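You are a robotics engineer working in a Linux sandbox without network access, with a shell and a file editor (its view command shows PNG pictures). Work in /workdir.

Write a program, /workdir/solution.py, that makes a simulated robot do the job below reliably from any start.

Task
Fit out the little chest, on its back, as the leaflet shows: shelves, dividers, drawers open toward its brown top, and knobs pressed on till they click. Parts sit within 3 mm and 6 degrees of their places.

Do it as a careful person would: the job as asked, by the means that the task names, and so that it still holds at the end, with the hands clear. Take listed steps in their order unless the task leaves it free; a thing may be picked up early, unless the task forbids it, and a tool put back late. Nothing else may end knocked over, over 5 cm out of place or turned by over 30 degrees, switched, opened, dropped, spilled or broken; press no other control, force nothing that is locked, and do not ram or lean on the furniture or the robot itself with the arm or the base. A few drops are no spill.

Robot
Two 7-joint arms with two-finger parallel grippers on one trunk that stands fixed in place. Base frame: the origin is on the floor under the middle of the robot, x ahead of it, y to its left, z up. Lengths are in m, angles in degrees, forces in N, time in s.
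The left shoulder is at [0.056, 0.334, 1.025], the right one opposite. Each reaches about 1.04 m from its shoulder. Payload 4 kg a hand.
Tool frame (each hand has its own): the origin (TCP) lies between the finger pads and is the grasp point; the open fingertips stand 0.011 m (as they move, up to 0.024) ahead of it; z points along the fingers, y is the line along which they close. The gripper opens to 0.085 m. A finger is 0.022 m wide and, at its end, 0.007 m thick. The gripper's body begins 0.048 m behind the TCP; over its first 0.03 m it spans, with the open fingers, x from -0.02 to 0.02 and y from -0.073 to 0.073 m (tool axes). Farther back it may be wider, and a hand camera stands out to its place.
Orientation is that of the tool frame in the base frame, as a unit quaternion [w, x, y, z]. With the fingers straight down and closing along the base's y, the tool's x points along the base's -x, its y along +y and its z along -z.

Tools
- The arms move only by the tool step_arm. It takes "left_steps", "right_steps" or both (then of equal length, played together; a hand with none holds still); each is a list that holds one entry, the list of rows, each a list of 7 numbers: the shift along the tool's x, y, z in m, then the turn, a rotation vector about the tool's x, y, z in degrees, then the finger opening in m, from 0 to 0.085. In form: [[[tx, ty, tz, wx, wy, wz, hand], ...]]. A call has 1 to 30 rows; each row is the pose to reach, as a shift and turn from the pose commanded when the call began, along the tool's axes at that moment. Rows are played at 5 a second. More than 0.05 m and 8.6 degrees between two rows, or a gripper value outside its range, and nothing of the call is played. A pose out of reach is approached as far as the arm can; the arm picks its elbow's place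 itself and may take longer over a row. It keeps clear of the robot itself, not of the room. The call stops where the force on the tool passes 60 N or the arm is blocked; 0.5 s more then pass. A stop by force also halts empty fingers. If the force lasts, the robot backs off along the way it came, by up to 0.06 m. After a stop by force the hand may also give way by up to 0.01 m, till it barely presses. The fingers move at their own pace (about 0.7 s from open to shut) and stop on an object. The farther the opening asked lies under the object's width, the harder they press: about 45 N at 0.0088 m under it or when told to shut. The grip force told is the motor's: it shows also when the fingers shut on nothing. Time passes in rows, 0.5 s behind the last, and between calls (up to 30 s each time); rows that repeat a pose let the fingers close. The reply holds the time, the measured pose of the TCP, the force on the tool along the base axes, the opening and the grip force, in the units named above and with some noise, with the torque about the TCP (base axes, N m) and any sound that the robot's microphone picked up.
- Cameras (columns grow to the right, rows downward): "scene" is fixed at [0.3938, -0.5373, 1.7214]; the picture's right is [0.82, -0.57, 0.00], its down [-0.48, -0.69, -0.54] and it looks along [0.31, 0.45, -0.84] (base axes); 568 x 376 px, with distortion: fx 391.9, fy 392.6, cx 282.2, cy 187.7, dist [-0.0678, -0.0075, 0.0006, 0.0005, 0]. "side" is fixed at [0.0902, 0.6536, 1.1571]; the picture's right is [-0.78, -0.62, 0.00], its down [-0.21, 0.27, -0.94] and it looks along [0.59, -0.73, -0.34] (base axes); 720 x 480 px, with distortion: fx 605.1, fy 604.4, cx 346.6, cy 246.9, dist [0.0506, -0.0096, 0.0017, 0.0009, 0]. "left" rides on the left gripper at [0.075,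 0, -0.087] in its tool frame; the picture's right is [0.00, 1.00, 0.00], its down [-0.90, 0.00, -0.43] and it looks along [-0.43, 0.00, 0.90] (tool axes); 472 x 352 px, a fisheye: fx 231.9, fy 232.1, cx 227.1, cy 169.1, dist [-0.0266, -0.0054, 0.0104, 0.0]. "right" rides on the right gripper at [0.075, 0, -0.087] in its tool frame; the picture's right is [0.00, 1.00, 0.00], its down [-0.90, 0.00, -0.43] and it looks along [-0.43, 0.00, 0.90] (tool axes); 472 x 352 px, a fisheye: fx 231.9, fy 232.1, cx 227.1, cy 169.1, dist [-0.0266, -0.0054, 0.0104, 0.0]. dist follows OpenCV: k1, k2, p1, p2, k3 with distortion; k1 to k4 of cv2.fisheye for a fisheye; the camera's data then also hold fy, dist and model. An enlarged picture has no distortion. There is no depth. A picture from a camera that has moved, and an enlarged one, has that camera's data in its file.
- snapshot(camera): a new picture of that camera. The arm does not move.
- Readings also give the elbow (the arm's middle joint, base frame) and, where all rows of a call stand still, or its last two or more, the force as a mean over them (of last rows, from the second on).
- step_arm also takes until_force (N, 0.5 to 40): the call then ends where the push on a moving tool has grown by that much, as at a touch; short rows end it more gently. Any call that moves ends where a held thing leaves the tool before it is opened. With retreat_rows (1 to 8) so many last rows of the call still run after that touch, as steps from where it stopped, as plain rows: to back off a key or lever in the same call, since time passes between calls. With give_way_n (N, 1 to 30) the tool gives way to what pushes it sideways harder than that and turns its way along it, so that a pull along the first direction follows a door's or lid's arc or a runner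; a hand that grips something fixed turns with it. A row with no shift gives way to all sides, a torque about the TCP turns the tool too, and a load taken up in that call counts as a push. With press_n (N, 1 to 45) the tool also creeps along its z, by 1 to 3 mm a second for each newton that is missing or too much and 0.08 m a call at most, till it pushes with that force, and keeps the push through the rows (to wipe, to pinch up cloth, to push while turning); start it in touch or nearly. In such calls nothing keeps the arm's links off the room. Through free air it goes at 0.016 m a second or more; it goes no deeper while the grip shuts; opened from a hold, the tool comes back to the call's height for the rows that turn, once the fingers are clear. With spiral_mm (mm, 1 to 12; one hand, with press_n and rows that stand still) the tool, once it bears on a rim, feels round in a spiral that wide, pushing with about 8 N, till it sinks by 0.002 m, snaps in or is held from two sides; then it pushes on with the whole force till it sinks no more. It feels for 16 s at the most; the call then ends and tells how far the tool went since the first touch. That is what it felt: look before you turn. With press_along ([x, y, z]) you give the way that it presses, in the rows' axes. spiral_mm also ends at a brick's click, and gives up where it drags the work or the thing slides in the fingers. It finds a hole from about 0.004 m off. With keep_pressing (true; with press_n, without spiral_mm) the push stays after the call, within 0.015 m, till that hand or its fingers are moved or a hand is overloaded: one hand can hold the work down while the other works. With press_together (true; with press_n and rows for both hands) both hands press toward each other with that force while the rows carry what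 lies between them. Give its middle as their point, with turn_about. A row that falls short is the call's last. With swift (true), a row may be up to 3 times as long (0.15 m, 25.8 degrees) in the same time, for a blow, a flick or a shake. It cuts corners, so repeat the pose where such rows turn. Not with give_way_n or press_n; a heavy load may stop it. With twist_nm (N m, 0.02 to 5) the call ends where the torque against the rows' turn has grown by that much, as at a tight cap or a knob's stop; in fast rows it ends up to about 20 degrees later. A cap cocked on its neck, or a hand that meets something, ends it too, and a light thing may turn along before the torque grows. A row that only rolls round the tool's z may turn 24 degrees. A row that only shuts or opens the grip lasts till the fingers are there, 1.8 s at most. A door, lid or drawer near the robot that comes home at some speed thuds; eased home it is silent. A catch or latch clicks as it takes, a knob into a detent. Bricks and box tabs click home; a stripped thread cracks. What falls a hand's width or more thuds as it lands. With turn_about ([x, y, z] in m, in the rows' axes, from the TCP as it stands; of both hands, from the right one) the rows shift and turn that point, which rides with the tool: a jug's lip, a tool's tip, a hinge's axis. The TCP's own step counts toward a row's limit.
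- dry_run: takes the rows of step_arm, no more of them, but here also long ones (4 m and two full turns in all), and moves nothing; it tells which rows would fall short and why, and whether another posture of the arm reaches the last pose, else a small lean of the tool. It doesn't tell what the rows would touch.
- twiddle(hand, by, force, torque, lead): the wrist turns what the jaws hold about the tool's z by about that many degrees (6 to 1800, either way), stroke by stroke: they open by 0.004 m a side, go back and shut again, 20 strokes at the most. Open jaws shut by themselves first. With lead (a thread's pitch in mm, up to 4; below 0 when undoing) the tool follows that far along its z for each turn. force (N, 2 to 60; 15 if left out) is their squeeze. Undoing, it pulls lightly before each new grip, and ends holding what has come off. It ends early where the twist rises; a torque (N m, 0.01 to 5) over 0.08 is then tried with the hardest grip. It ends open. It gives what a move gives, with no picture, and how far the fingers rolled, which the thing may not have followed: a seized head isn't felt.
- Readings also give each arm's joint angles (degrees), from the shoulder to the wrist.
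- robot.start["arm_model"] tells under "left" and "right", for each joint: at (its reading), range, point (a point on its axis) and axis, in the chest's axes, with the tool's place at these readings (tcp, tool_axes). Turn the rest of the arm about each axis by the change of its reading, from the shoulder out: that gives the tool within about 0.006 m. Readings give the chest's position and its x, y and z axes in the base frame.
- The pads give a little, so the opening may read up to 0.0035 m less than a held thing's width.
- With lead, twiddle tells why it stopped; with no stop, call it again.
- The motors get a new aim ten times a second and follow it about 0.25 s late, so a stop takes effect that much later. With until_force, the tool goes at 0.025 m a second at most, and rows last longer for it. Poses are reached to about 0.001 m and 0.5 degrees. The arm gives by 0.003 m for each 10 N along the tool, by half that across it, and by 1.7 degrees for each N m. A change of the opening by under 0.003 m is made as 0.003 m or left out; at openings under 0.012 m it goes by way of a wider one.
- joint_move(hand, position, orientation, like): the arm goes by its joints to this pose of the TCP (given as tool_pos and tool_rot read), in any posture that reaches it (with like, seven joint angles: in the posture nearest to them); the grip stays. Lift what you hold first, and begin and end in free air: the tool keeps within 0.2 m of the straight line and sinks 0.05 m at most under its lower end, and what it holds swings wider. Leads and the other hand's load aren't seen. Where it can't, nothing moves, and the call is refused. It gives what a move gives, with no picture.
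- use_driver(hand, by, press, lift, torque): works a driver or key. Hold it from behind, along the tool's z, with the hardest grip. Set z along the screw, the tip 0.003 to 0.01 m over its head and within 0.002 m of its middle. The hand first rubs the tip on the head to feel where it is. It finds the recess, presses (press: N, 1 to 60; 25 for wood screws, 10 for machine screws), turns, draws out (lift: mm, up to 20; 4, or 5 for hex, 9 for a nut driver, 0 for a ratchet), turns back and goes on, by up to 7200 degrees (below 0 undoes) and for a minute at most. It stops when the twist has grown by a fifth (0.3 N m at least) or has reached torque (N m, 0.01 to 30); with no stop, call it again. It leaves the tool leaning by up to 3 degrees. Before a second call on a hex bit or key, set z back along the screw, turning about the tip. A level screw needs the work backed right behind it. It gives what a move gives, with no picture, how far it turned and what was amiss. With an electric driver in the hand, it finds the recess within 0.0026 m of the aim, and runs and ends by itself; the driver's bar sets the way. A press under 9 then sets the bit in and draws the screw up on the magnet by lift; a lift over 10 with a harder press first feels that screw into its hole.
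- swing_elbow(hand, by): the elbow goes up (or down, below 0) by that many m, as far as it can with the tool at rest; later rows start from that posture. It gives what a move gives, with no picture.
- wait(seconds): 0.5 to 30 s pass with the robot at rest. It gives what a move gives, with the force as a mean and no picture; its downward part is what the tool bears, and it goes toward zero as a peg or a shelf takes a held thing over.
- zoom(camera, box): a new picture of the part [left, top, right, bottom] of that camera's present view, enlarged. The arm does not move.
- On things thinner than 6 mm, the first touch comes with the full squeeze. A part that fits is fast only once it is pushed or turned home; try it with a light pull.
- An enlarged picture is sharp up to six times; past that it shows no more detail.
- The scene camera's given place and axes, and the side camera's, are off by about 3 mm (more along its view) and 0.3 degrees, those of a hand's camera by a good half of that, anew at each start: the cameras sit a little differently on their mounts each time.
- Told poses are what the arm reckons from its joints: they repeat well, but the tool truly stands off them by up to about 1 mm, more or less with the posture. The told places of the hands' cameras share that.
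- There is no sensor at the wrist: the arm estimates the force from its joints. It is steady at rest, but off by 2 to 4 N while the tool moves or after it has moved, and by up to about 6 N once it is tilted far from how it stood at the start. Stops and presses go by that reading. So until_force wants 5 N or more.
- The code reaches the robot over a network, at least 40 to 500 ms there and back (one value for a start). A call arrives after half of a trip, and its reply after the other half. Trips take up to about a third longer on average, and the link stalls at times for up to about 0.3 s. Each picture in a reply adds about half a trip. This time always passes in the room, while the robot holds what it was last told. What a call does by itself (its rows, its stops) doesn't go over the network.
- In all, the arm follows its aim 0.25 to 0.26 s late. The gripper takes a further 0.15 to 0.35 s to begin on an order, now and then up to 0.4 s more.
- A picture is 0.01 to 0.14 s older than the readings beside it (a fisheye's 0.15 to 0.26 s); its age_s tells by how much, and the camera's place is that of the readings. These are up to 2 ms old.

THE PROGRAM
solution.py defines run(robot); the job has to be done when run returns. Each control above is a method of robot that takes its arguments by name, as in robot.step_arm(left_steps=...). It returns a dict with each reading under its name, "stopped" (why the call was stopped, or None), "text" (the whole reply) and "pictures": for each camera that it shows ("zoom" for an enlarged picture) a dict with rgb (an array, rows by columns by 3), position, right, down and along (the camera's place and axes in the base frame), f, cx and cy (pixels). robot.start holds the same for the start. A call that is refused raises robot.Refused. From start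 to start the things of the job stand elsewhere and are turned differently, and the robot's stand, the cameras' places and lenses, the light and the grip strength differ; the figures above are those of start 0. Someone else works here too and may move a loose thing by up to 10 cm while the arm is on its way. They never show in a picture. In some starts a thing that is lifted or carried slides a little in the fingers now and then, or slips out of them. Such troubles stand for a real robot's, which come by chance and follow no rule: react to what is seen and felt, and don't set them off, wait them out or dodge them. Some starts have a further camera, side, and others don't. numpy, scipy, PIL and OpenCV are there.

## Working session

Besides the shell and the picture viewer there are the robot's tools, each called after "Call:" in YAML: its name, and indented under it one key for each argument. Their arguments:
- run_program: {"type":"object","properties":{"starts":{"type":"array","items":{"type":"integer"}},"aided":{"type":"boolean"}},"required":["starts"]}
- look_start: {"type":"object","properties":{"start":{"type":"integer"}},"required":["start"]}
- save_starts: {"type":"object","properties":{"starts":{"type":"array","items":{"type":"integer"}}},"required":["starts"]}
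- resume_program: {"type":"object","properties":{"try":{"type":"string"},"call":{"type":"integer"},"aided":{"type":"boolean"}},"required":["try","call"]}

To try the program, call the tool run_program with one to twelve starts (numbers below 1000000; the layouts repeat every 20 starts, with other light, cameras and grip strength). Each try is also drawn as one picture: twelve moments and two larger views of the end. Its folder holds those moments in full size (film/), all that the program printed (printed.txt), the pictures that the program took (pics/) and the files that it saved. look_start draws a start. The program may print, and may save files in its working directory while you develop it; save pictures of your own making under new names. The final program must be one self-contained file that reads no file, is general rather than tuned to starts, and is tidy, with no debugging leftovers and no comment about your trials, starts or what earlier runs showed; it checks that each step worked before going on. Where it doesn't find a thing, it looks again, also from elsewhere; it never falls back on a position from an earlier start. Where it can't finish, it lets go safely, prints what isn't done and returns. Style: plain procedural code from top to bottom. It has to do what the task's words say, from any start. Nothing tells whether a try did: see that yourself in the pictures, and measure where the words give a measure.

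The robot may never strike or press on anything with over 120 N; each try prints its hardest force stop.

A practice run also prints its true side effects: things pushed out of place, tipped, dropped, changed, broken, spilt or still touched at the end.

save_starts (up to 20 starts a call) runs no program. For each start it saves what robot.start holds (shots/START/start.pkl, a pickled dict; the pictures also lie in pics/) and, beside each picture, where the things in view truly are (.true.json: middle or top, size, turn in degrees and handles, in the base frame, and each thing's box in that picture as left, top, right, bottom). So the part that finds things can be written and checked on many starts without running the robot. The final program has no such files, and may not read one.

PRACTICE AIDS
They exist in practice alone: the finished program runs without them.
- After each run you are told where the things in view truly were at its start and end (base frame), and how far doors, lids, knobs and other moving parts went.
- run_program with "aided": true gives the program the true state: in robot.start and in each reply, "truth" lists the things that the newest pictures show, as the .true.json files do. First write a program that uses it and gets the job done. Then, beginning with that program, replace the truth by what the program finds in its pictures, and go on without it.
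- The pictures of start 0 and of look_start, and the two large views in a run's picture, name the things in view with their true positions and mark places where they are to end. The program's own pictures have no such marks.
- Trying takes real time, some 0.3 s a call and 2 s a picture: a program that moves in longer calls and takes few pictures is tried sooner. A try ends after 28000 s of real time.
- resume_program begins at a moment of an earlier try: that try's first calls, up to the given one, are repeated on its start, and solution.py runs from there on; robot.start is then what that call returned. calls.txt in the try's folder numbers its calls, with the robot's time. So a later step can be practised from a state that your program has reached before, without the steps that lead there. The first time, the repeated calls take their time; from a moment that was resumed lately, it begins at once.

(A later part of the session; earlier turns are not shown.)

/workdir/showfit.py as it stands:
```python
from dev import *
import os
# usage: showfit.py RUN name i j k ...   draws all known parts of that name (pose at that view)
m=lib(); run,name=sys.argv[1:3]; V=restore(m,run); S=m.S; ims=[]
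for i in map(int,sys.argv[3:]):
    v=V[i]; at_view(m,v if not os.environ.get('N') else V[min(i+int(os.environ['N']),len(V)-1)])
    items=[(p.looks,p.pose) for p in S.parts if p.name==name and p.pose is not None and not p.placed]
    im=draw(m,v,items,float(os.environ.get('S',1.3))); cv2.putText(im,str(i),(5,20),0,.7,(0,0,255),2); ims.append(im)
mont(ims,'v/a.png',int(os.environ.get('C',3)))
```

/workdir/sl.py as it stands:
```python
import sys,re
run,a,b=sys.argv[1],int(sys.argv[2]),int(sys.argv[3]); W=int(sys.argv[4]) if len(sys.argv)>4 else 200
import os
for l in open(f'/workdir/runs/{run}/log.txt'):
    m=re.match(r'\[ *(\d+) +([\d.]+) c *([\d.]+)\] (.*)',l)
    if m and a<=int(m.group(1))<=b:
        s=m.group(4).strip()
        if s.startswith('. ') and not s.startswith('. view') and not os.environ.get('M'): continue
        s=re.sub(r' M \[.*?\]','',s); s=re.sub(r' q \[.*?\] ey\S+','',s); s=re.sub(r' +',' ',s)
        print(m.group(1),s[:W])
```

View /workdir/v/a.png

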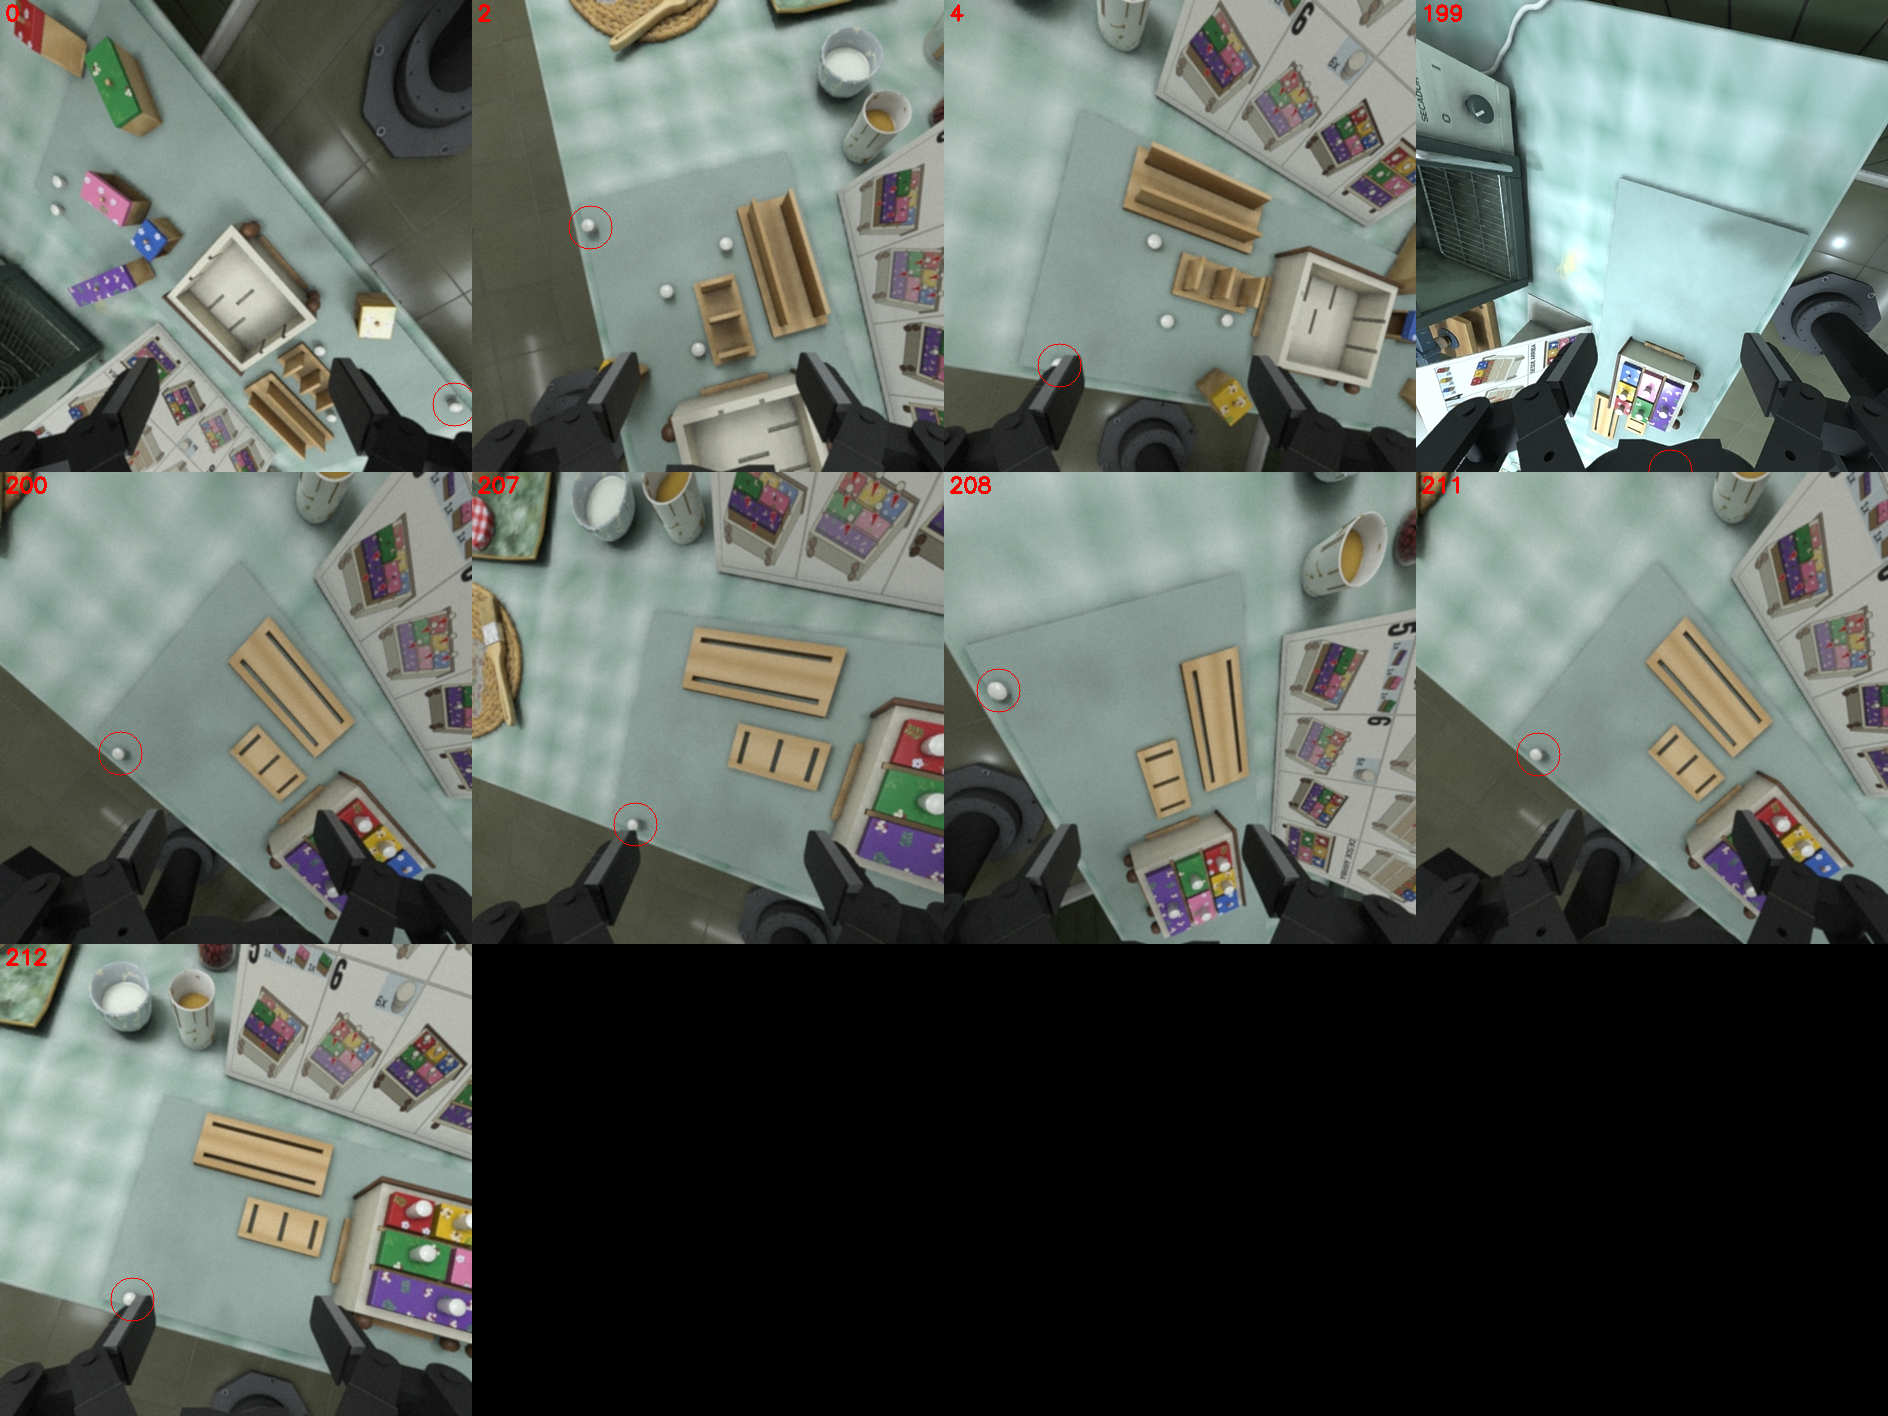

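```bash
cd /workdir && M=1 python3 sl.py 013_start60 470 520 210; grep "stock purple" runs/013_start60/log.txt; M=1 python3 sl.py 013_start74 505 565 210
```

```text
470 . r n1 [ 0.679 -0.043 0.868] err [-0.1 -0.1 0.1] 0.2 F [0.7, 0.3, -1.0] w48.6 T
471 . r n6 [ 0.679 -0.043 0.903] err [ 0.1 -0.5 0.3] 0.2 F [0.2, 0.9, -2.1] w48.6
472 . view 123 right f475
472 chest right backing 0.92 (0.01 -0.65 0.48 | -0.02 0.01 -0.12)
473 . view 124 left f969
473 chest left backing 0.91 (0.31 0.91 0.45 | -0.02 -0.01 -0.06)
473 best pink [0.82 0.41 0.4 0.41 0.25 0.25]
473 seated? pink (-0.51 0.73 0.11 | 0.60 -0.29 0.25)
473 DONE pink
474 . r n1 [ 0.679 -0.043 0.903] err [-0. -0.2 0.1] 0.1 F [0.3, 1.1, -2.3] w84.8
475 . r n0 [ 0.841 -0.208 0.951] err [ 0.4 -0.5 0.1] 0.2 F [-2.5, 1.0, -2.3] w84.8 {'joint': 1}
476 . r n2 [ 0.841 -0.207 0.951] err [0.1 0.1 0.3] 0.2 F [-3.3, 1.3, -1.9] w84.8
477 . view 125 right f441
477 inspect purple [ 931.2 -195.9 792.9] [ -0.1 -0.1 -115.5] [(0.29, 0.43), (0.2, 0.32), (0.3, 0.43), (0.21, 0.31), (0.36, 0.49), (0.92, 1.08)]
477 JOB purple right cost 0 w6 tilt 35,35 STAGE [ 730.2 -280.2 801.2] [ 0. 0. 180.]
478 . r n1 [ 0.841 -0.207 0.951] err [0.1 0. 0.2] 0.1 F [-3.3, 1.3, -2.1] w19.8
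479 . r n0 [ 0.925 -0.196 0.88 ] err [ 0.5 -0. -0.1] 0.2 F [-1.2, 1.8, -0.3] w19.8 {'joint': 1}
480 . r n2 [ 0.925 -0.197 0.881] err [ 0.3 -0.3 0.4] 0.1 F [-1.0, 1.4, -0.9] w19.8
481 . view 126 right f303
481 take purple backing 0.83 moved (-0.60 1.64 -0.40 | 0.11 0.14 -0.01) flat True
482 . r n1 [ 0.926 -0.196 0.868] err [-0.5 0.5 0.4] 0.2 F [-0.8, 0.6, -1.8] w19.8
483 . r n5 [ 0.927 -0.197 0.849] err [ 0.2 -0.3 -0.6] 0.2 F [-2.0, 1.0, 0.4] w19.8 {'until_force': 10}
484 . r n1 [ 0.926 -0.196 0.85 ] err [-0.1 0.2 0.7] 0.1 F [-1.9, 2.2, 0.5] w0.0 T
485 . r n1 [ 0.926 -0.197 0.849] err [-0.3 -0.2 -0.3] 0.1 F [-1.3, 0.8, -2.2] w19.8 T
486 . r n6 [ 0.926 -0.197 0.88 ] err [-0.2 -0.3 0.6] 0.1 F [-2.1, 0.2, -1.6] w19.8
487 . r n1 [ 0.926 -0.197 0.88 ] err [-0.3 -0.2 -0.1] 0.1 F [-2.1, 0.2, -1.6] w85.1
488 . r n0 [ 0.816 -0.195 0.934] err [-0.4 0.4 0.8] 0.2 F [-1.8, 1.0, -0.9] w85.1 {'joint': 1}
489 . r n2 [ 0.817 -0.195 0.933] err [-0.3 0.3 0.3] 0.2 F [-1.8, 0.1, -1.0] w85.1
490 . view 127 right f438
490 inspect purple [ 934. -195.5 792.8] [ -0.3 -0.1 -115.3] [(0.27, 0.42), (0.2, 0.25), (0.31, 0.39), (0.18, 0.23), (0.31, 0.41), (0.91, 1.07)]
490 JOB purple right cost 0 w6 tilt 35,35 STAGE [ 730.2 -280.2 801.2] [ 0. 0. 180.]
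491 . r n1 [ 0.817 -0.195 0.934] err [-0.2 0.1 0.4] 0.1 F [-1.6, 0.3, -1.3] w20.5
492 . r n0 [ 0.928 -0.196 0.88 ] err [ 0.4 -0.1 -0.4] 0.3 F [-1.2, 1.6, -0.8] w20.5 {'joint': 1}
493 . r n2 [ 0.928 -0.196 0.88 ] err [0.1 0.2 0. ] 0.2 F [-0.4, 2.1, -1.8] w20.5
494 . view 128 right f302
494 take purple backing 0.82 moved (-0.03 1.65 -0.28 | 0.28 0.13 0.05) flat True
495 . r n1 [ 0.929 -0.197 0.868] err [-0.2 -0.3 0.6] 0.2 F [-3.1, 1.7, -2.4] w20.5
496 . r n5 [ 0.929 -0.197 0.849] err [-0.3 -0.1 -0.4] 0.2 F [-3.2, 1.8, -0.8] w20.5 {'until_force': 10}
497 . r n1 [ 0.929 -0.197 0.851] err [-0.1 0.1 1.1] 0.5 F [-1.5, 2.3, -1.1] w0.0 T
498 . r n1 [ 0.929 -0.196 0.85 ] err [0.3 0.6 0.6] 0.5 F [-1.7, -0.7, -0.7] w19.8 T
499 . r n6 [ 0.929 -0.196 0.88 ] err [0. 0.5 0. ] 0.5 F [-3.0, 1.2, -2.6] w19.8
500 . r n1 [ 0.929 -0.196 0.879] err [-0.1 0.2 -0.5] 0.3 F [-3.1, 1.3, -2.7] w84.8
501 . r n0 [ 0.819 -0.194 0.934] err [-0.3 0.3 0.6] 0.2 F [-0.4, 0.1, 1.0] w84.8 {'joint': 1}
502 . r n2 [ 0.82 -0.195 0.933] err [ 0.1 0.1 -0.3] 0.4 F [-0.4, 0.2, 1.1] w84.8
503 . view 129 right f437
503 inspect purple [ 936.2 -195.5 792.9] [ -0.3 -0.1 -114.9] [(0.31, 0.41), (0.2, 0.25), (0.2, 0.3), (0.19, 0.23), (0.28, 0.38), (0.91, 1.06)]
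503 JOB purple right cost 0 w6 tilt 45,45 STAGE [ 730.2 -280.2 801.2] [ 0. 0. -150.]
504 . r n1 [ 0.82 -0.195 0.933] err [ 0. 0.1 -0.1] 0.2 F [-0.6, 0.4, 1.2] w19.5
505 . r n0 [ 0.926 -0.192 0.909] err [ 0.3 0.2 -0. ] 0.1 F [-1.3, 1.7, -1.3] w19.5 {'joint': 1}
506 . r n2 [ 0.926 -0.192 0.879] err [-0.1 0.2 -0. ] 0.2 F [-2.6, 0.4, -2.8] w19.5
507 . view 130 right f328
507 take purple backing 0.81 moved (-0.63 1.25 -0.45 | 0.28 0.12 0.03) flat True
508 . r n1 [ 0.927 -0.192 0.867] err [0.3 0.3 0.4] 0.3 F [-1.3, 2.0, 0.2] w19.5
509 . r n5 [ 0.927 -0.193 0.848] err [ 0.2 -0.3 -0.2] 0.3 F [-1.9, 3.9, -0.3] w19.5 {'until_force': 10}
510 . r n1 [ 0.927 -0.193 0.848] err [ 0. -0.1 -0.1] 0.2 F [-1.1, 2.8, -0.1] w0.0 T
511 . r n1 [ 0.927 -0.193 0.848] err [ 0. -0.1 -0.1] 0.2 F [-1.1, 2.7, -0.3] w19.8 T
512 . r n6 [ 0.927 -0.193 0.879] err [ 0.1 -0.2 0.3] 0.3 F [-1.8, 1.1, -2.7] w19.8
513 . r n1 [ 0.927 -0.192 0.908] err [-0. 0.4 -0. ] 0.2 F [-2.7, 1.9, -0.7] w85.1
514 . r n0 [ 0.805 -0.163 0.914] err [ 0.2 -0.2 0. ] 0.3 F [-0.4, 1.9, 0.1] w85.1 {'joint': 1}
515 . r n2 [ 0.805 -0.163 0.914] err [ 0.2 -0.2 0.1] 0.3 F [-0.3, 1.7, 0.1] w85.1
516 . view 131 right f434
516 inspect purple [ 939.1 -195. 793. ] [ -0.3 -0.1 -114.6] [(0.19, 0.22), (0.2, 0.32), (0.21, 0.31), (0.2, 0.24), (0.22, 0.32), (0.91, 1.08)]
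516 JOB purple right cost 0 w6 tilt 45,45 STAGE [ 730.2 -280.2 801.2] [ 0. 0. -150.]
517 . r n1 [ 0.805 -0.163 0.914] err [ 0.1 -0.3 0.1] 0.2 F [-0.4, 2.0, 0.0] w20.5
518 . r n0 [ 0.929 -0.192 0.909] err [-0. -0.1 0. ] 0.2 F [-1.1, 1.2, -1.1] w20.5 {'joint': 1}
519 . r n2 [ 0.928 -0.192 0.879] err [-0.8 0.1 -0.4] 0.3 F [-2.0, 2.5, -2.7] w20.5
520 . view 132 right f327
520 take purple backing 0.81 moved (-0.34 1.05 -0.57 | 0.32 0.07 -0.03) flat True
[ 35   86.7 c148.7] stock purple [ 931.4 -195.   794.5] [   0.1    0.1 -115.3]
505 . r n1 [0.629 0.057 0.867] err [-0.1 -0.1 0. ] 0.4 F [1.5, -0.4, 2.3] w48.8 T
506 . r n6 [0.629 0.057 0.902] err [-0.1 -0. -0.1] 0.4 F [0.8, -1.0, 0.1] w48.8
507 . view 135 right f478
507 chest right backing 0.93 (-0.04 -0.00 -0.01 | 0.01 0.00 0.15)
508 . view 136 left f979
508 chest left backing 0.91 (-0.04 0.18 0.17 | -0.00 -0.01 0.18)
508 best pink [0.83 0.49 0.46 0.46 0.33 0.3 ]
508 seated? pink (-0.72 0.59 0.05 | 0.48 -0.19 0.01)
508 DONE pink
509 . r n1 [0.629 0.057 0.902] err [0. 0.1 0. ] 0.3 F [0.9, -1.2, 0.1] w85.2
510 . r n0 [ 0.76 -0.145 0.945] err [0.2 0. 0.2] 0.3 F [0.6, 1.5, -0.6] w85.2 {'joint': 1}
511 . r n2 [ 0.76 -0.145 0.944] err [ 0.1 -0.2 -0.1] 0.3 F [0.7, 1.6, -0.7] w85.2
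512 . view 137 right f446
512 inspect purple [ 841.4 -103.1 791. ] [ 0.3 -0. 89.9] [(0.38, 0.41), (0.39, 0.29), (0.31, 0.33), (0.34, 0.24), (0.39, 0.28), (0.93, 1.07)]
512 JOB purple right cost 0 w6 tilt 25,25 STAGE [ 540.6 -179.9 799.2] [ 0. 0. 120.]
513 . r n1 [ 0.76 -0.145 0.944] err [ 0.1 -0. 0. ] 0.2 F [0.8, 1.7, -0.6] w19.9
514 . r n0 [ 0.84 -0.104 0.879] err [-0.1 -0.3 -0. ] 0.3 F [0.2, -0.9, 1.3] w19.9 {'joint': 1}
515 . r n2 [ 0.84 -0.104 0.879] err [-0.2 -0.1 -0.2] 0.3 F [0.3, -1.0, 1.2] w19.9
516 . view 138 right f310
516 take purple backing 0.86 moved (0.27 -0.57 -1.16 | -0.29 0.06 0.22) flat True
517 . r n1 [ 0.84 -0.103 0.866] err [-0. 0.6 0.2] 0.1 F [0.8, -1.0, 0.0] w19.9
518 . r n5 [ 0.84 -0.104 0.847] err [-0.6 0.2 -0.3] 0.1 F [1.7, 0.3, -0.1] w19.9 {'until_force': 10}
519 . r n1 [ 0.84 -0.104 0.848] err [-0.3 -0.1 0.2] 0.0 F [1.9, 0.2, 0.1] w6.0 T
520 . r n4 [ 0.841 -0.105 0.864] err [ 0.8 -0.9 0.1] 0.0 F [1.7, 0.0, -2.4] w6.0
522 . r n3 [ 0.84 -0.104 0.968] err [ 0. 0.2 -0.1] 0.0 F [1.5, 0.8, -0.8] w6.0
523 . r n0 [ 0.798 -0.118 0.978] err [-0.2 -0.1 1.2] 0.2 F [0.9, -0.6, -0.6] w6.0 {'joint': 1}
523 DROPPING purple 5 [ 798.9 -116.6 920.7] [ 0.8 0.1 97.9]
524 . r n1 [ 0.798 -0.118 0.977] err [-0.1 -0.2 -0.3] 0.2 F [1.1, -0.7, 0.1] w18.0 T ['heard: thud']
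525 . r n1 [ 0.798 -0.118 0.977] err [-0.1 -0.2 -0.4] 0.2 F [1.2, -0.5, 0.2] w0.0 T
525 LOST purple [ 0.799 -0.117 0.801]
526 . r n7 [ 0.798 -0.118 1.017] err [-0. -0.1 0.3] 0.2 F [0.3, 0.0, -2.2] w0.0
527 . r n1 [ 0.798 -0.118 1.017] err [-0. -0.1 0.2] 0.1 F [0.2, -0.2, -2.0] w85.2
528 . r n0 [ 0.689 -0.024 1.033] err [-0.3 -0.3 0.6] 0.2 F [1.0, -1.4, -1.1] w85.2 {'joint': 1}
529 . r n2 [ 0.69 -0.024 1.033] err [-0.1 -0.6 0.3] 0.2 F [0.9, -1.4, -1.2] w85.2
530 . view 139 right f332
530 chest right backing 0.91 (-0.34 -0.10 -0.05 | 0.00 0.00 0.12)
531 . r n0 [ 0.649 -0.132 1.028] err [ 0.1 -0.3 0.1] 0.2 F [2.1, -0.6, -1.2] w85.2 {'joint': 1}
532 . r n2 [ 0.649 -0.131 1.028] err [ 0.3 -0.2 -0. ] 0.2 F [2.3, -0.7, -1.2] w85.2
533 . view 140 right f316
533 chest right backing 0.94 (0.08 0.09 0.04 | 0.00 -0.00 0.11)
534 . r n0 [ 0.725 -0.204 1.048] err [ 0. -0.2 -0.2] 0.2 F [0.5, -0.1, 1.0] w85.2 {'joint': 1}
535 . r n2 [ 0.725 -0.204 1.049] err [-0.1 -0.1 0.2] 0.2 F [0.7, 0.1, 0.9] w85.2
536 . view 141 right f317
536 chest right backing 0.96 (0.26 0.14 -0.07 | 0.00 -0.00 0.12)
536 rack backing 0.68 (1.38 1.07 0.03 | -0.00 0.00 0.03)
536 rack backing 0.00 (0.00 0.00 0.00 | 0.00 0.00 0.00)
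536 edge points 28264 12202
536 hunt 0.100 [0.799, -0.1167, 0.8007] False v139 purple [ 853.1 -114.1 780.7] [89.7 0.1 99.6] [(0.65, 0.74), (0.65, 0.74), (0.52, 0.65), (0.69, 0.74), (0.7, 0.77), (0.48, 0.61)]
537 . r n0 [ 0.752 -0.114 0.931] err [-0.3 -0.1 0.1] 0.3 F [0.3, -1.0, -1.7] w85.2 {'joint': 1}
538 . r n2 [ 0.752 -0.114 0.931] err [-0.3 -0.1 0.1] 0.3 F [0.4, -1.2, -1.8] w85.2
539 . view 142 right f459
539 inspect purple [ 852.7 -113.9 781.4] [89.7 -0.1 99.8] [(0.92, 0.88), (0.91, 0.87), (0.92, 0.88), (0.67, 0.7), (0.59, 0.64), (0.91, 1.03)]
539 JOB purple None
539 SHOVE purple [-0.045 0. 0. ]
540 . r n1 [ 0.752 -0.114 0.931] err [-0.2 -0.1 0. ] 0.2 F [0.4, -1.1, -1.5] w0.0
541 . r n0 [ 0.917 -0.115 0.923] err [ 0.3 -0.2 -0.3] 0.3 F [0.0, 0.6, -0.4] w0.0 {'joint': 1}
543 . r n4 [ 0.917 -0.115 0.82 ] err [ 0.3 -0.4 1.7] 0.3 F [1.9, 1.4, 0.6] w0.0
544 . r n6 [ 0.917 -0.115 0.798] err [-0.1 0.2 -1. ] 0.3 F [0.9, -0.8, 0.2] w0.0 T {'until_force': 8}
545 . r n12 [ 0.878 -0.115 0.797] err [10.6 0.1 -1.7] 0.3 F [1.1, 0.7, -0.1] w0.0 T {'until_force': 8} ["stopped in row 10 (right hand): the force on the tool changed by as much as was asked; the commanded pose now
546 . r n3 [ 0.885 -0.115 0.797] err [ 1.1 -0.3 -0.2] 0.2 F [1.1, 1.3, -0.5] w0.0
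548 . r n7 [ 0.885 -0.115 0.837] err [ 1.1 0.4 -0. ] 0.1 F [-0.5, 0.5, -2.1] w0.0
549 . r n1 [ 0.885 -0.115 0.852] err [0.4 0.4 0.1] 0.1 F [0.4, 0.6, -1.5] w85.2
550 . r n0 [ 0.78 -0.2 0.932] err [-0.1 0. 0.2] 0.2 F [1.5, -0.1, 0.6] w85.2 {'joint': 1}
551 . r n2 [ 0.78 -0.2 0.932] err [-0. 0.1 -0.1] 0.2 F [1.5, 0.1, 0.8] w85.2
552 . view 143 right f429
552 inspect purple [ 831.3 -114. 782.3] [90.1 0. 90. ] [(0.71, 0.76), (0.58, 0.62), (0.54, 0.58), (0.87, 0.8), (0.88, 0.79), (0.14, -0.14)]
552 JOB purple None
552 SHOVE purple [-0.045 0. 0. ]
553 . r n1 [ 0.78 -0.2 0.932] err [-0. -0. 0.] 0.1 F [1.4, 0.0, 0.8] w0.0
554 . r n0 [ 0.892 -0.114 0.849] err [ 0. -0. -0.5] 0.2 F [1.2, -1.3, -1.0] w0.0 {'joint': 1}
555 . r n2 [ 0.892 -0.114 0.82 ] err [-0.4 -0.3 0.3] 0.3 F [-0.2, -0.3, -0.4] w0.0
556 . r n6 [ 0.892 -0.114 0.799] err [-0.1 0.1 -0.5] 0.3 F [1.1, 1.0, 1.1] w0.0 T {'until_force': 8}
557 . r n12 [ 0.869 -0.113 0.809] err [26.2 0.5 9.3] 1.0 F [1.6, 0.0, 0.3] w0.0 T {'until_force': 8} ["stopped in row 8 (right hand): the force on the tool changed by as much as was asked; the commanded pose now li
558 . r n3 [ 0.874 -0.113 0.808] err [-0.3 0.1 -0.8] 0.1 F [-0.2, -1.1, 0.1] w0.0
559 . r n7 [ 0.875 -0.113 0.849] err [0.3 0. 0.6] 0.0 F [0.3, -0.3, -1.7] w0.0
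560 . r n1 [ 0.875 -0.114 0.849] err [-0. -0.1 -0.2] 0.1 F [0.3, -0.3, -1.8] w85.2
561 . r n0 [ 0.767 -0.195 0.938] err [-0.2 -0. -0. ] 0.2 F [2.1, -0.1, -0.7] w85.2 {'joint': 1}
562 . r n2 [ 0.767 -0.195 0.938] err [ 0.1 -0.2 -0.1] 0.2 F [2.1, 0.2, -0.6] w85.2
563 . view 144 right f445
563 inspect purple [ 831.7 -114.2 782.3] [90. 0. 89.9] [(0.61, 0.89), (0.87, 0.78), (0.6, 0.76), (0.73, 0.75), (0.7, 0.76), (0.86, 0.98)]
563 JOB purple None
563 SHOVE purple [-0.045 0. 0. ]
564 . r n1 [ 0.767 -0.195 0.938] err [ 0.1 -0. 0. ] 0.1 F [2.2, 0.2, -0.6] w0.0
565 . r n0 [ 0.893 -0.115 0.85 ] err [-0.2 -0.8 -0.2] 0.1 F [1.0, -1.4, -1.0] w0.0 {'joint': 1}
```

```bash
cd /workdir && for r in runs/0{08,09,10,11,12,13}_start*; do n=${r##*start}; echo "$((n%20)) $r $(grep -h 'stock purple' $r/log.txt | cut -d']' -f2,3 | sed 's/stock purple//') $(grep -h 'JOB purple' $r/log.txt | awk '{for(i=1;i<=NF;i++) if($i=="JOB") printf "%s%s/%s ", substr($(i+2),1,1), $(i+5), $(i+7)}' | cut -c1-80)"; done 2>/dev/null | sort -n
```

```text
0 runs/011_start40   [ 933.8 -196.4  788.6] [  -0.    -0.1 -115.7 rw6/35,35 rw42/1,0 
0 runs/012_start60   [ 931.3 -194.1  795. ] [   0.1    0.  -115.1 
0 runs/013_start60   [ 931.4 -195.   794.5] [   0.1    0.1 -115.3 rw6/35,35 rw6/35,35 rw6/45,45 rw6/45,45 rw6/45,45 rw6/45,45 rw6/45,45 rw6/45,45 
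1 runs/008_start21   [ 871.9 -268.5  795.2] [ 4.4  4.2 49.8 rw42/31,35 rw42/0,0 
1 runs/011_start41   [ 872.2 -269.4  798.3] [ 4.2  4.  49.8 rw42/31,35 rw42/0,0 
1 runs/012_start61   [ 871.7 -268.7  798.3] [ 4.4  4.1 49.9 
2 runs/008_start22   [ 833.1 -199.1  799.2] [-3.3 -0.6 97.  
2 runs/011_start42   [ 828.  -199.9  796. ] [ -9.5   1.  -82.4 rw6/25,35 rw42/0,0 
2 runs/012_start62   [ 827.7 -199.1  794.9] [ -9.6   1.3 -82.3 rw6/25,35 rw6/46,45 N/ N/ N/ N/ N/ N/ N/ N/ N/ N/ 
3 runs/008_start23   [ 718.6 -306.4  802.1] [  -0.1   -0.5 -116.5 rw42/0,0 
3 runs/010_start23   [ 718.8 -306.   802.4] [  -0.2   -0.2 -116.4 rw42/0,0 
3 runs/011_start43   [ 720.  -305.5  799.7] [  -0.1   -0.1 -116.3 rw42/0,0 
3 runs/013_start63   [ 720.4 -305.8  797. ] [  -0.1   -0.  -116.3 rw42/0,0 
4 runs/008_start24   None 
4 runs/009_start24  
4 runs/011_start44   [ 864.9 -146.5  797.3] [  0.1  -5.6 179.9 rw42/20,25 
4 runs/013_start64   [ 865.9 -144.8  799. ] [  0.1  -5.5 180.  
5 runs/008_start25   [761.7  50.2 798.2] [-0.3 -0.1 91.  
5 runs/009_start25  
5 runs/012_start65   [761.5  48.8 799.8] [-0.1  0.1 91.1 lw42/35,35 lw42/0,0 
6 runs/008_start26   [ 734.5 -195.1  799.9] [ 0.1  0.2 80.  
6 runs/012_start66   [ 734.9 -193.1  799.6] [   0.    -0.1 -100.  rw42/0,0 rw42/55,35 rw42/65,25 
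7 runs/008_start27   [913.1 -54.8 795.1] [   0.2   -3.7 -175.1 rw42/32,35 rw42/35,35 rw42/35,35 rw42/34,35 rw42/35,35 rw42/35,35 rw42/35,35 rw4
7 runs/011_start47   [913.6 -54.5 795.7] [  -0.    -3.8 -175.1 rw42/32,35 
7 runs/013_start67   [915.2 -54.7 795.6] [   0.3   -3.6 -175.1 rw42/32,35 
8 runs/008_start28   [ 826.2 -139.9  797.5] [  1.1  -4.8 168.7 rw42/20,25 
8 runs/012_start68   [ 826.6 -140.3  796.8] [  1.   -4.7 168.7 rw42/20,25 rw42/20,25 rw42/8,8 
9 runs/008_start29   [ 861.7 -318.   798.8] [  4.2  -4.9 138.7 rw42/32,35 
9 runs/012_start69   [ 861.6 -318.5  799.4] [  4.4  -4.6 138.5 rw42/31,35 
10 runs/011_start50   [ 820.  -166.2  797.8] [ 1.9  4.8 19.4 rw42/20,25 rw42/0,0 
10 runs/013_start70   [ 821.5 -165.4  798.2] [ 1.5  4.8 19.5 rw42/20,25 rw42/0,0 
11 runs/011_start51   [ 856.1 -139.8  798.3] [  2.9  -5.8 155.8 
11 runs/013_start71   [ 856.9 -142.   799.2] [  2.3  -5.6 155.9 rw42/30,35 
12 runs/008_start32   [ 779.5 -197.6  798.5] [  0.7   0.3 115.8 lw42/35,35 
12 runs/011_start52   [ 779.7 -198.4  799.3] [ -0.1  -0.2 -64.3 lw42/35,35 
13 runs/008_start33   [ 789.4 -279.9  796.4] [  -0.5   -4.2 -172.  rw42/12,16 
13 runs/012_start73   [ 789.2 -280.5  795.9] [  -0.2   -4.4 -172.  rw42/12,16 rw42/16,16 
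14 runs/011_start54   [ 842.  -103.   789.1] [ 0.3  0.2 89.9 rw6/25,25 rw42/0,0 
14 runs/013_start74   [ 842.3 -102.8  789.3] [ -0.1   0.  -90.  rw6/25,25 N/ N/ N/ N/ N/ N/ N/ N/ N/ N/ N/ 
15 runs/011_start55   [ 854.6 -250.8  794.2] [  -1.9   -3.4 -139.1 rw42/22,25 rw42/25,25 
15 runs/013_start75   [ 853.7 -250.5  794.6] [  -2.6   -3.  -138.6 rw42/22,25 
16 runs/008_start36   [ 752.5 -354.3  799.8] [ 0.3 -0.1 61.7 rw42/7,8 rw42/7,8 rw42/0,0 
16 runs/012_start76   [ 753.1 -354.1  796.8] [ 0.2  0.  61.7 rw42/8,8 
17 runs/011_start57   [ 781.  -322.   798.6] [ -0.   -0.1 -99.2 rw42/35,35 
17 runs/013_start77   [ 780.3 -320.2  798.3] [ 0.2 -0.  80.9 rw42/35,35 
18 runs/012_start78   [ 845.8 -254.5  799.2] [  0.2   0.2 148.6 rw42/25,25 
19 runs/013_start79   [ 869.1 -308.6  797.7] [ 1.7  4.9 25.8 
```

```bash
cd /workdir && n=$(grep -n "JOB purple" runs/011_start40/log.txt | head -1 | cut -d: -f1); sed -n "$((n-1)),$((n+14))p" runs/011_start40/log.txt | cut -c1-170; for r in 011_start42 012_start62 011_start54; do n=$(grep -n "JOB purple" runs/$r/log.txt | head -1 | cut -d: -f1); sed -n "$((n-1)),$((n+10))p" runs/$r/log.txt | cut -c1-150; done; grep -h "chest \[" runs/011_start40/log.txt runs/013_start60/log.txt | cut -c1-200
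```

```text
[1041 2495.6 c938.2] inspect purple [ 932.3 -195.9  791.3] [  -0.2   -0.  -115.7] [(0.22, 0.29), (0.27, 0.46), (0.22, 0.3), (0.21, 0.28), (0.22, 0.3), (0.3, 0.41)]
[1041 2495.6 c940.5] JOB purple right cost 0 w6 tilt 35,35 STAGE [ 728.6 -280.5  799.3] [  0.   0. 180.]
[1042 2501.9 c940.5]    . r n1 [ 0.845 -0.211  0.946] err [ 0.1 -0.1  0. ] 0.1 F [2.3, -1.9, -0.8] M [0.36, 0.01, 0.17] w20.3 q [0, 51, 11, 46, 84] ey-0.27   
[1043 2507.4 c940.5]    . r n0 [ 0.925 -0.196  0.879] err [-0.4  0.4  0. ] 0.4 F [1.5, -3.4, 0.1] M [0.5, -0.08, 0.37] w20.3 q [0, 31, 3, 45, -7] ey-0.27  {'joint': 1} 
[1044 2508.6 c940.5]    . r n2 [ 0.926 -0.196  0.879] err [-0.3  0.3  0.3] 0.3 F [1.5, -3.5, 0.1] M [0.51, -0.09, 0.38] w20.3 q [0, 31, 3, 45, -7] ey-0.27   
[1045 2508.6 c940.5]    . view 315 right f306
[1045 2508.6 c940.6] take purple backing 0.86 moved (-0.05 0.80 -0.66 | 0.16 0.02 -0.00) flat True
[1046 2509.9 c940.6]    . r n1 [ 0.926 -0.197  0.867] err [-0.1 -0.2  1. ] 0.3 F [0.1, -4.6, 0.4] M [0.65, -0.28, 0.43] w20.3 q [0, 33, 3, 43, -7] ey-0.27   
[1047 2511.6 c940.6]    . r n5 [ 0.926 -0.196  0.847] err [-0.1  0.2 -0.5] 0.2 F [-0.1, -2.0, 0.0] M [0.37, -0.21, 0.33] w20.3 q [0, 34, 3, 41, -7] ey-0.27  {'until_force
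[1048 2513.2 c940.6]    . r n1 [ 0.926 -0.196  0.848] err [0.  0.3 0.1] 0.3 F [1.3, -1.6, 0.8] M [0.41, -0.03, 0.35] w6.0 q [0, 34, 3, 41, -7] ey-0.27 T  
[1049 2514.7 c940.6]    . r n4 [ 0.926 -0.197  0.863] err [-0.1 -0.4 -0.3] 0.1 F [0.7, -2.6, -1.8] M [0.3, -0.25, 0.34] w6.0 q [0, 32, 3, 44, -7] ey-0.27   
[1050 2517.4 c940.7]    . r n5 [ 0.926 -0.196  1.044] err [0.1 0.5 0.3] 0.5 F [0.8, -3.2, 0.3] M [0.44, -0.07, 0.4] w6.0 q [0, 22, 3, 56, -6] ey-0.27   
[1051 2522.9 c940.7]    . r n0 [ 0.725 -0.274  1.044] err [0.  0.5 0.3] 0.5 F [2.7, -2.4, -1.7] M [0.38, -0.02, -0.04] w6.0 q [1, 48, 34, 80, -83] ey-0.23  {'joint': 1} 
[1052 2524.7 c940.7]    . r n5 [ 0.725 -0.275  0.891] err [ 0.1  0.1 -0.4] 0.2 F [0.1, -2.3, -2.5] M [0.33, -0.33, 0.07] w6.0 q [4, 64, 35, 61, -95] ey-0.21   
[1053 2524.7 c940.7]    . view 316 right f215
[1053 2524.7 c940.8]    hold purple backing 0.80 (-0.02 1.28 -2.58 | -0.55 -0.14 -0.09)
[359  705.4 c222.2] inspect purple [ 827.5 -199.9  797. ] [ -9.9   1.  -82.7] [(0.3, 0.33), (0.31, 0.17), (0.39, 0.3), (0.8, 1.19), (0.89, 1.12), (0.7
[359  705.4 c224.2] JOB purple right cost 0 w6 tilt 25,35 STAGE [ 620.5 -330.3  799.9] [  0.   0. 180.]
[360  714.6 c224.3]    . r n1 [ 0.758 -0.271  0.946] err [ 0.2  0.1 -0.2] 0.2 F [-3.3, 0.4, -0.3] M [-0.27, -0.34, -0.12] w19.7 q [-2, 72, -25, 43, 12
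[361  723.0 c224.3]    . r n0 [ 0.831 -0.199  0.885] err [-0.2 -0.2  0.3] 0.3 F [-0.6, -0.2, 0.0] M [-0.14, -0.07, 0.16] w19.7 q [0, 49, 9, 49, -19] e
[362  724.3 c224.3]    . r n2 [ 0.831 -0.199  0.885] err [-0.2 -0.   0. ] 0.2 F [-0.4, -0.4, -0.2] M [-0.12, -0.03, 0.18] w19.7 q [0, 49, 9, 49, -19] 
[363  724.3 c224.3]    . view 101 right f336
[363  724.3 c224.3] take purple backing 0.84 moved (-0.51 1.01 -0.61 | 0.13 -0.06 0.14) flat False
[364  726.0 c224.3]    . r n1 [ 0.832 -0.198  0.872] err [0.1 0.2 0.6] 0.1 F [-1.4, 0.4, 0.4] M [-0.3, -0.04, 0.22] w19.7 q [0, 49, 9, 48, -19] ey-0.2
[365  727.8 c224.3]    . r n5 [ 0.831 -0.198  0.853] err [-0.1  0.2 -0.3] 0.0 F [-1.8, 1.4, -0.5] M [-0.42, -0.13, 0.21] w19.7 q [0, 51, 9, 45, -19] e
[366  729.4 c224.3]    . r n1 [ 0.832 -0.199  0.854] err [0.1 0.  0.1] 0.1 F [-1.6, 1.6, -0.4] M [-0.46, -0.11, 0.19] w6.1 q [0, 51, 9, 45, -19] ey-0.
[367  731.1 c224.3]    . r n4 [ 0.831 -0.198  0.87 ] err [-0.4  0.1  0.3] 0.1 F [-0.8, 1.7, -2.4] M [-0.45, -0.02, -0.03] w6.1 q [0, 50, 9, 47, -19] e
[368  732.6 c224.4]    . r n2 [ 0.831 -0.199  0.93 ] err [-0.3 -0.1  0.1] 0.1 F [-1.6, 0.8, -1.3] M [-0.28, -0.17, 0.0] w6.1 q [0, 44, 9, 55, -18] ey-
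[447  924.8 c215.6] inspect purple [ 827.2 -199.3  795.6] [-10.    1.2 -82.6] [(0.27, 0.27), (0.31, 0.21), (0.37, 0.3), (0.26, 0.17), (0.55, 0.37), (0
[447  924.8 c217.1] JOB purple right cost 0 w6 tilt 25,35 STAGE [ 620.3 -330.   799. ] [  0.   0. 180.]
[448  930.1 c217.1]    . r n1 [ 0.731 -0.172  0.946] err [-0.2 -0.   0.1] 0.1 F [0.4, -0.6, 1.1] M [-0.05, 0.12, -0.11] w20.0 q [1, 79, 19, 34, -109] 
[449  935.8 c217.1]    . r n0 [ 0.831 -0.199  0.883] err [ 0.2 -0.4 -0.1] 0.2 F [-1.5, 0.6, 2.0] M [-0.14, -0.12, -0.09] w20.0 q [0, 48, 8, 50, -18] e
[450  937.0 c217.1]    . r n2 [ 0.831 -0.199  0.883] err [ 0.1 -0.3  0.3] 0.3 F [-1.5, 0.5, 2.0] M [-0.13, -0.12, -0.1] w20.0 q [0, 48, 8, 49, -18] ey
[451  937.0 c217.1]    . view 118 right f338
[451  937.0 c217.1] take purple backing 0.84 moved (0.06 0.72 0.02 | -0.23 -0.28 -0.07) flat False
[452  938.9 c217.1]    . r n1 [ 0.831 -0.198  0.871] err [-0.4  0.2  0.4] 0.1 F [-0.1, 0.1, 2.6] M [0.0, 0.05, -0.05] w20.0 q [0, 49, 8, 49, -18] ey-0
[453  940.8 c217.1]    . r n5 [ 0.831 -0.198  0.853] err [-0.3  0.3 -0. ] 0.1 F [-0.2, -0.3, 2.2] M [-0.03, 0.11, 0.07] w20.0 q [0, 50, 8, 46, -19] ey
[454  942.2 c217.1]    . r n1 [ 0.831 -0.198  0.853] err [-0.1  0.2  0.4] 0.2 F [0.0, -0.3, 2.3] M [-0.04, 0.11, 0.08] w6.1 q [0, 50, 8, 46, -19] ey-0
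[455  943.9 c217.1]    . r n4 [ 0.832 -0.199  0.869] err [ 0.4 -0.   0.4] 0.2 F [0.0, -0.6, -0.5] M [-0.07, -0.12, -0.12] w6.1 q [0, 49, 8, 48, -18] e
[456  945.3 c217.2]    . r n2 [ 0.832 -0.199  0.929] err [ 0.1 -0.5  0. ] 0.1 F [0.5, -0.1, -0.2] M [-0.1, 0.09, 0.0] w6.1 q [0, 43, 8, 57, -17] ey-0.
[349  687.5 c209.3] inspect purple [ 841.2 -103.1  790.7] [ 0.4 -0.  89.8] [(0.21, 0.2), (0.36, 0.41), (0.26, 0.22), (0.25, 0.26), (0.4, 0.29), (0.29,
[349  687.5 c212.3] JOB purple right cost 0 w6 tilt 25,25 STAGE [ 560.  -160.3  798.8] [  0.   0. 150.]
[350  694.8 c212.3]    . r n1 [ 0.761 -0.146  0.945] err [-0.2  0.1  0.1] 0.2 F [0.6, 0.7, -0.6] M [-0.3, -0.1, -0.01] w20.4 q [-1, 71, 0, 37, 90] ey-
[351  700.9 c212.3]    . r n0 [ 0.84  -0.103  0.878] err [-0.1  0.3 -0.5] 0.2 F [0.0, 1.2, 0.5] M [-0.36, -0.04, -0.19] w20.4 q [1, 37, 2, 55, -8] ey-
[352  702.1 c212.3]    . r n2 [ 0.84  -0.103  0.878] err [-0.1  0.3  0. ] 0.2 F [0.0, 1.2, 0.5] M [-0.36, -0.03, -0.2] w20.4 q [1, 37, 2, 55, -7] ey-0
[353  702.1 c212.4]    . view 100 right f335
[353  702.1 c212.4] take purple backing 0.78 moved (-0.14 -0.58 -0.50 | -0.52 0.05 0.13) flat True
[354  703.9 c212.4]    . r n1 [ 0.839 -0.104  0.866] err [-0.4 -0.3 -0.2] 0.2 F [0.3, -0.4, -1.3] M [-0.06, 0.12, -0.15] w20.4 q [1, 40, 2, 51, -8] ey
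[355  705.7 c212.4]    . r n5 [ 0.84  -0.104  0.848] err [ 0.3 -0.1 -0. ] 0.2 F [-0.1, 0.4, -1.2] M [0.02, -0.25, 0.08] w20.4 q [1, 41, 2, 49, -8] ey-
[356  707.4 c212.4]    . r n1 [ 0.84  -0.104  0.848] err [ 0.3 -0.2  0.4] 0.1 F [-0.1, 0.1, -0.8] M [0.09, -0.23, 0.16] w5.9 q [1, 41, 2, 49, -8] ey-0
[357  709.0 c212.4]    . r n4 [ 0.84  -0.104  0.863] err [ 0.4 -0.2 -0.4] 0.1 F [-0.6, -0.3, -2.0] M [0.04, -0.19, -0.1] w5.9 q [1, 40, 2, 51, -8] ey-
[358  711.5 c212.5]    . r n3 [ 0.84  -0.103  0.967] err [ 0.4  0.3 -2. ] 0.1 F [0.4, 1.1, -0.5] M [-0.28, -0.1, -0.31] w5.9 q [1, 25, 1, 68, -7] ey-0
[ 35   84.7 c  3.1] chest [678.6  -0.5 830.8] [ 0.  0. -0.] arm [-0.07 -0.31 -0.19] ['(-1.20 -0.13 -1.99 | -0.09 0.07 -0.01)', '(0.40 -1.40 -1.24 | 0.07 0.18 -0.08)']
[ 35   86.7 c  2.4] chest [680.2  -0.2 832.7] [-0.   0.   0.2] arm [0.39 0.36 0.93] ['(0.89 0.38 -2.16 | 0.13 -0.04 -0.10)', '(-0.82 0.10 -0.98 | -0.23 -0.04 -0.22)']
```

```bash
cd /workdir && N=1 python3 showfit.py 013_start60 purple 125 126 128 130 | tail -2
```

```text
(no output)
```

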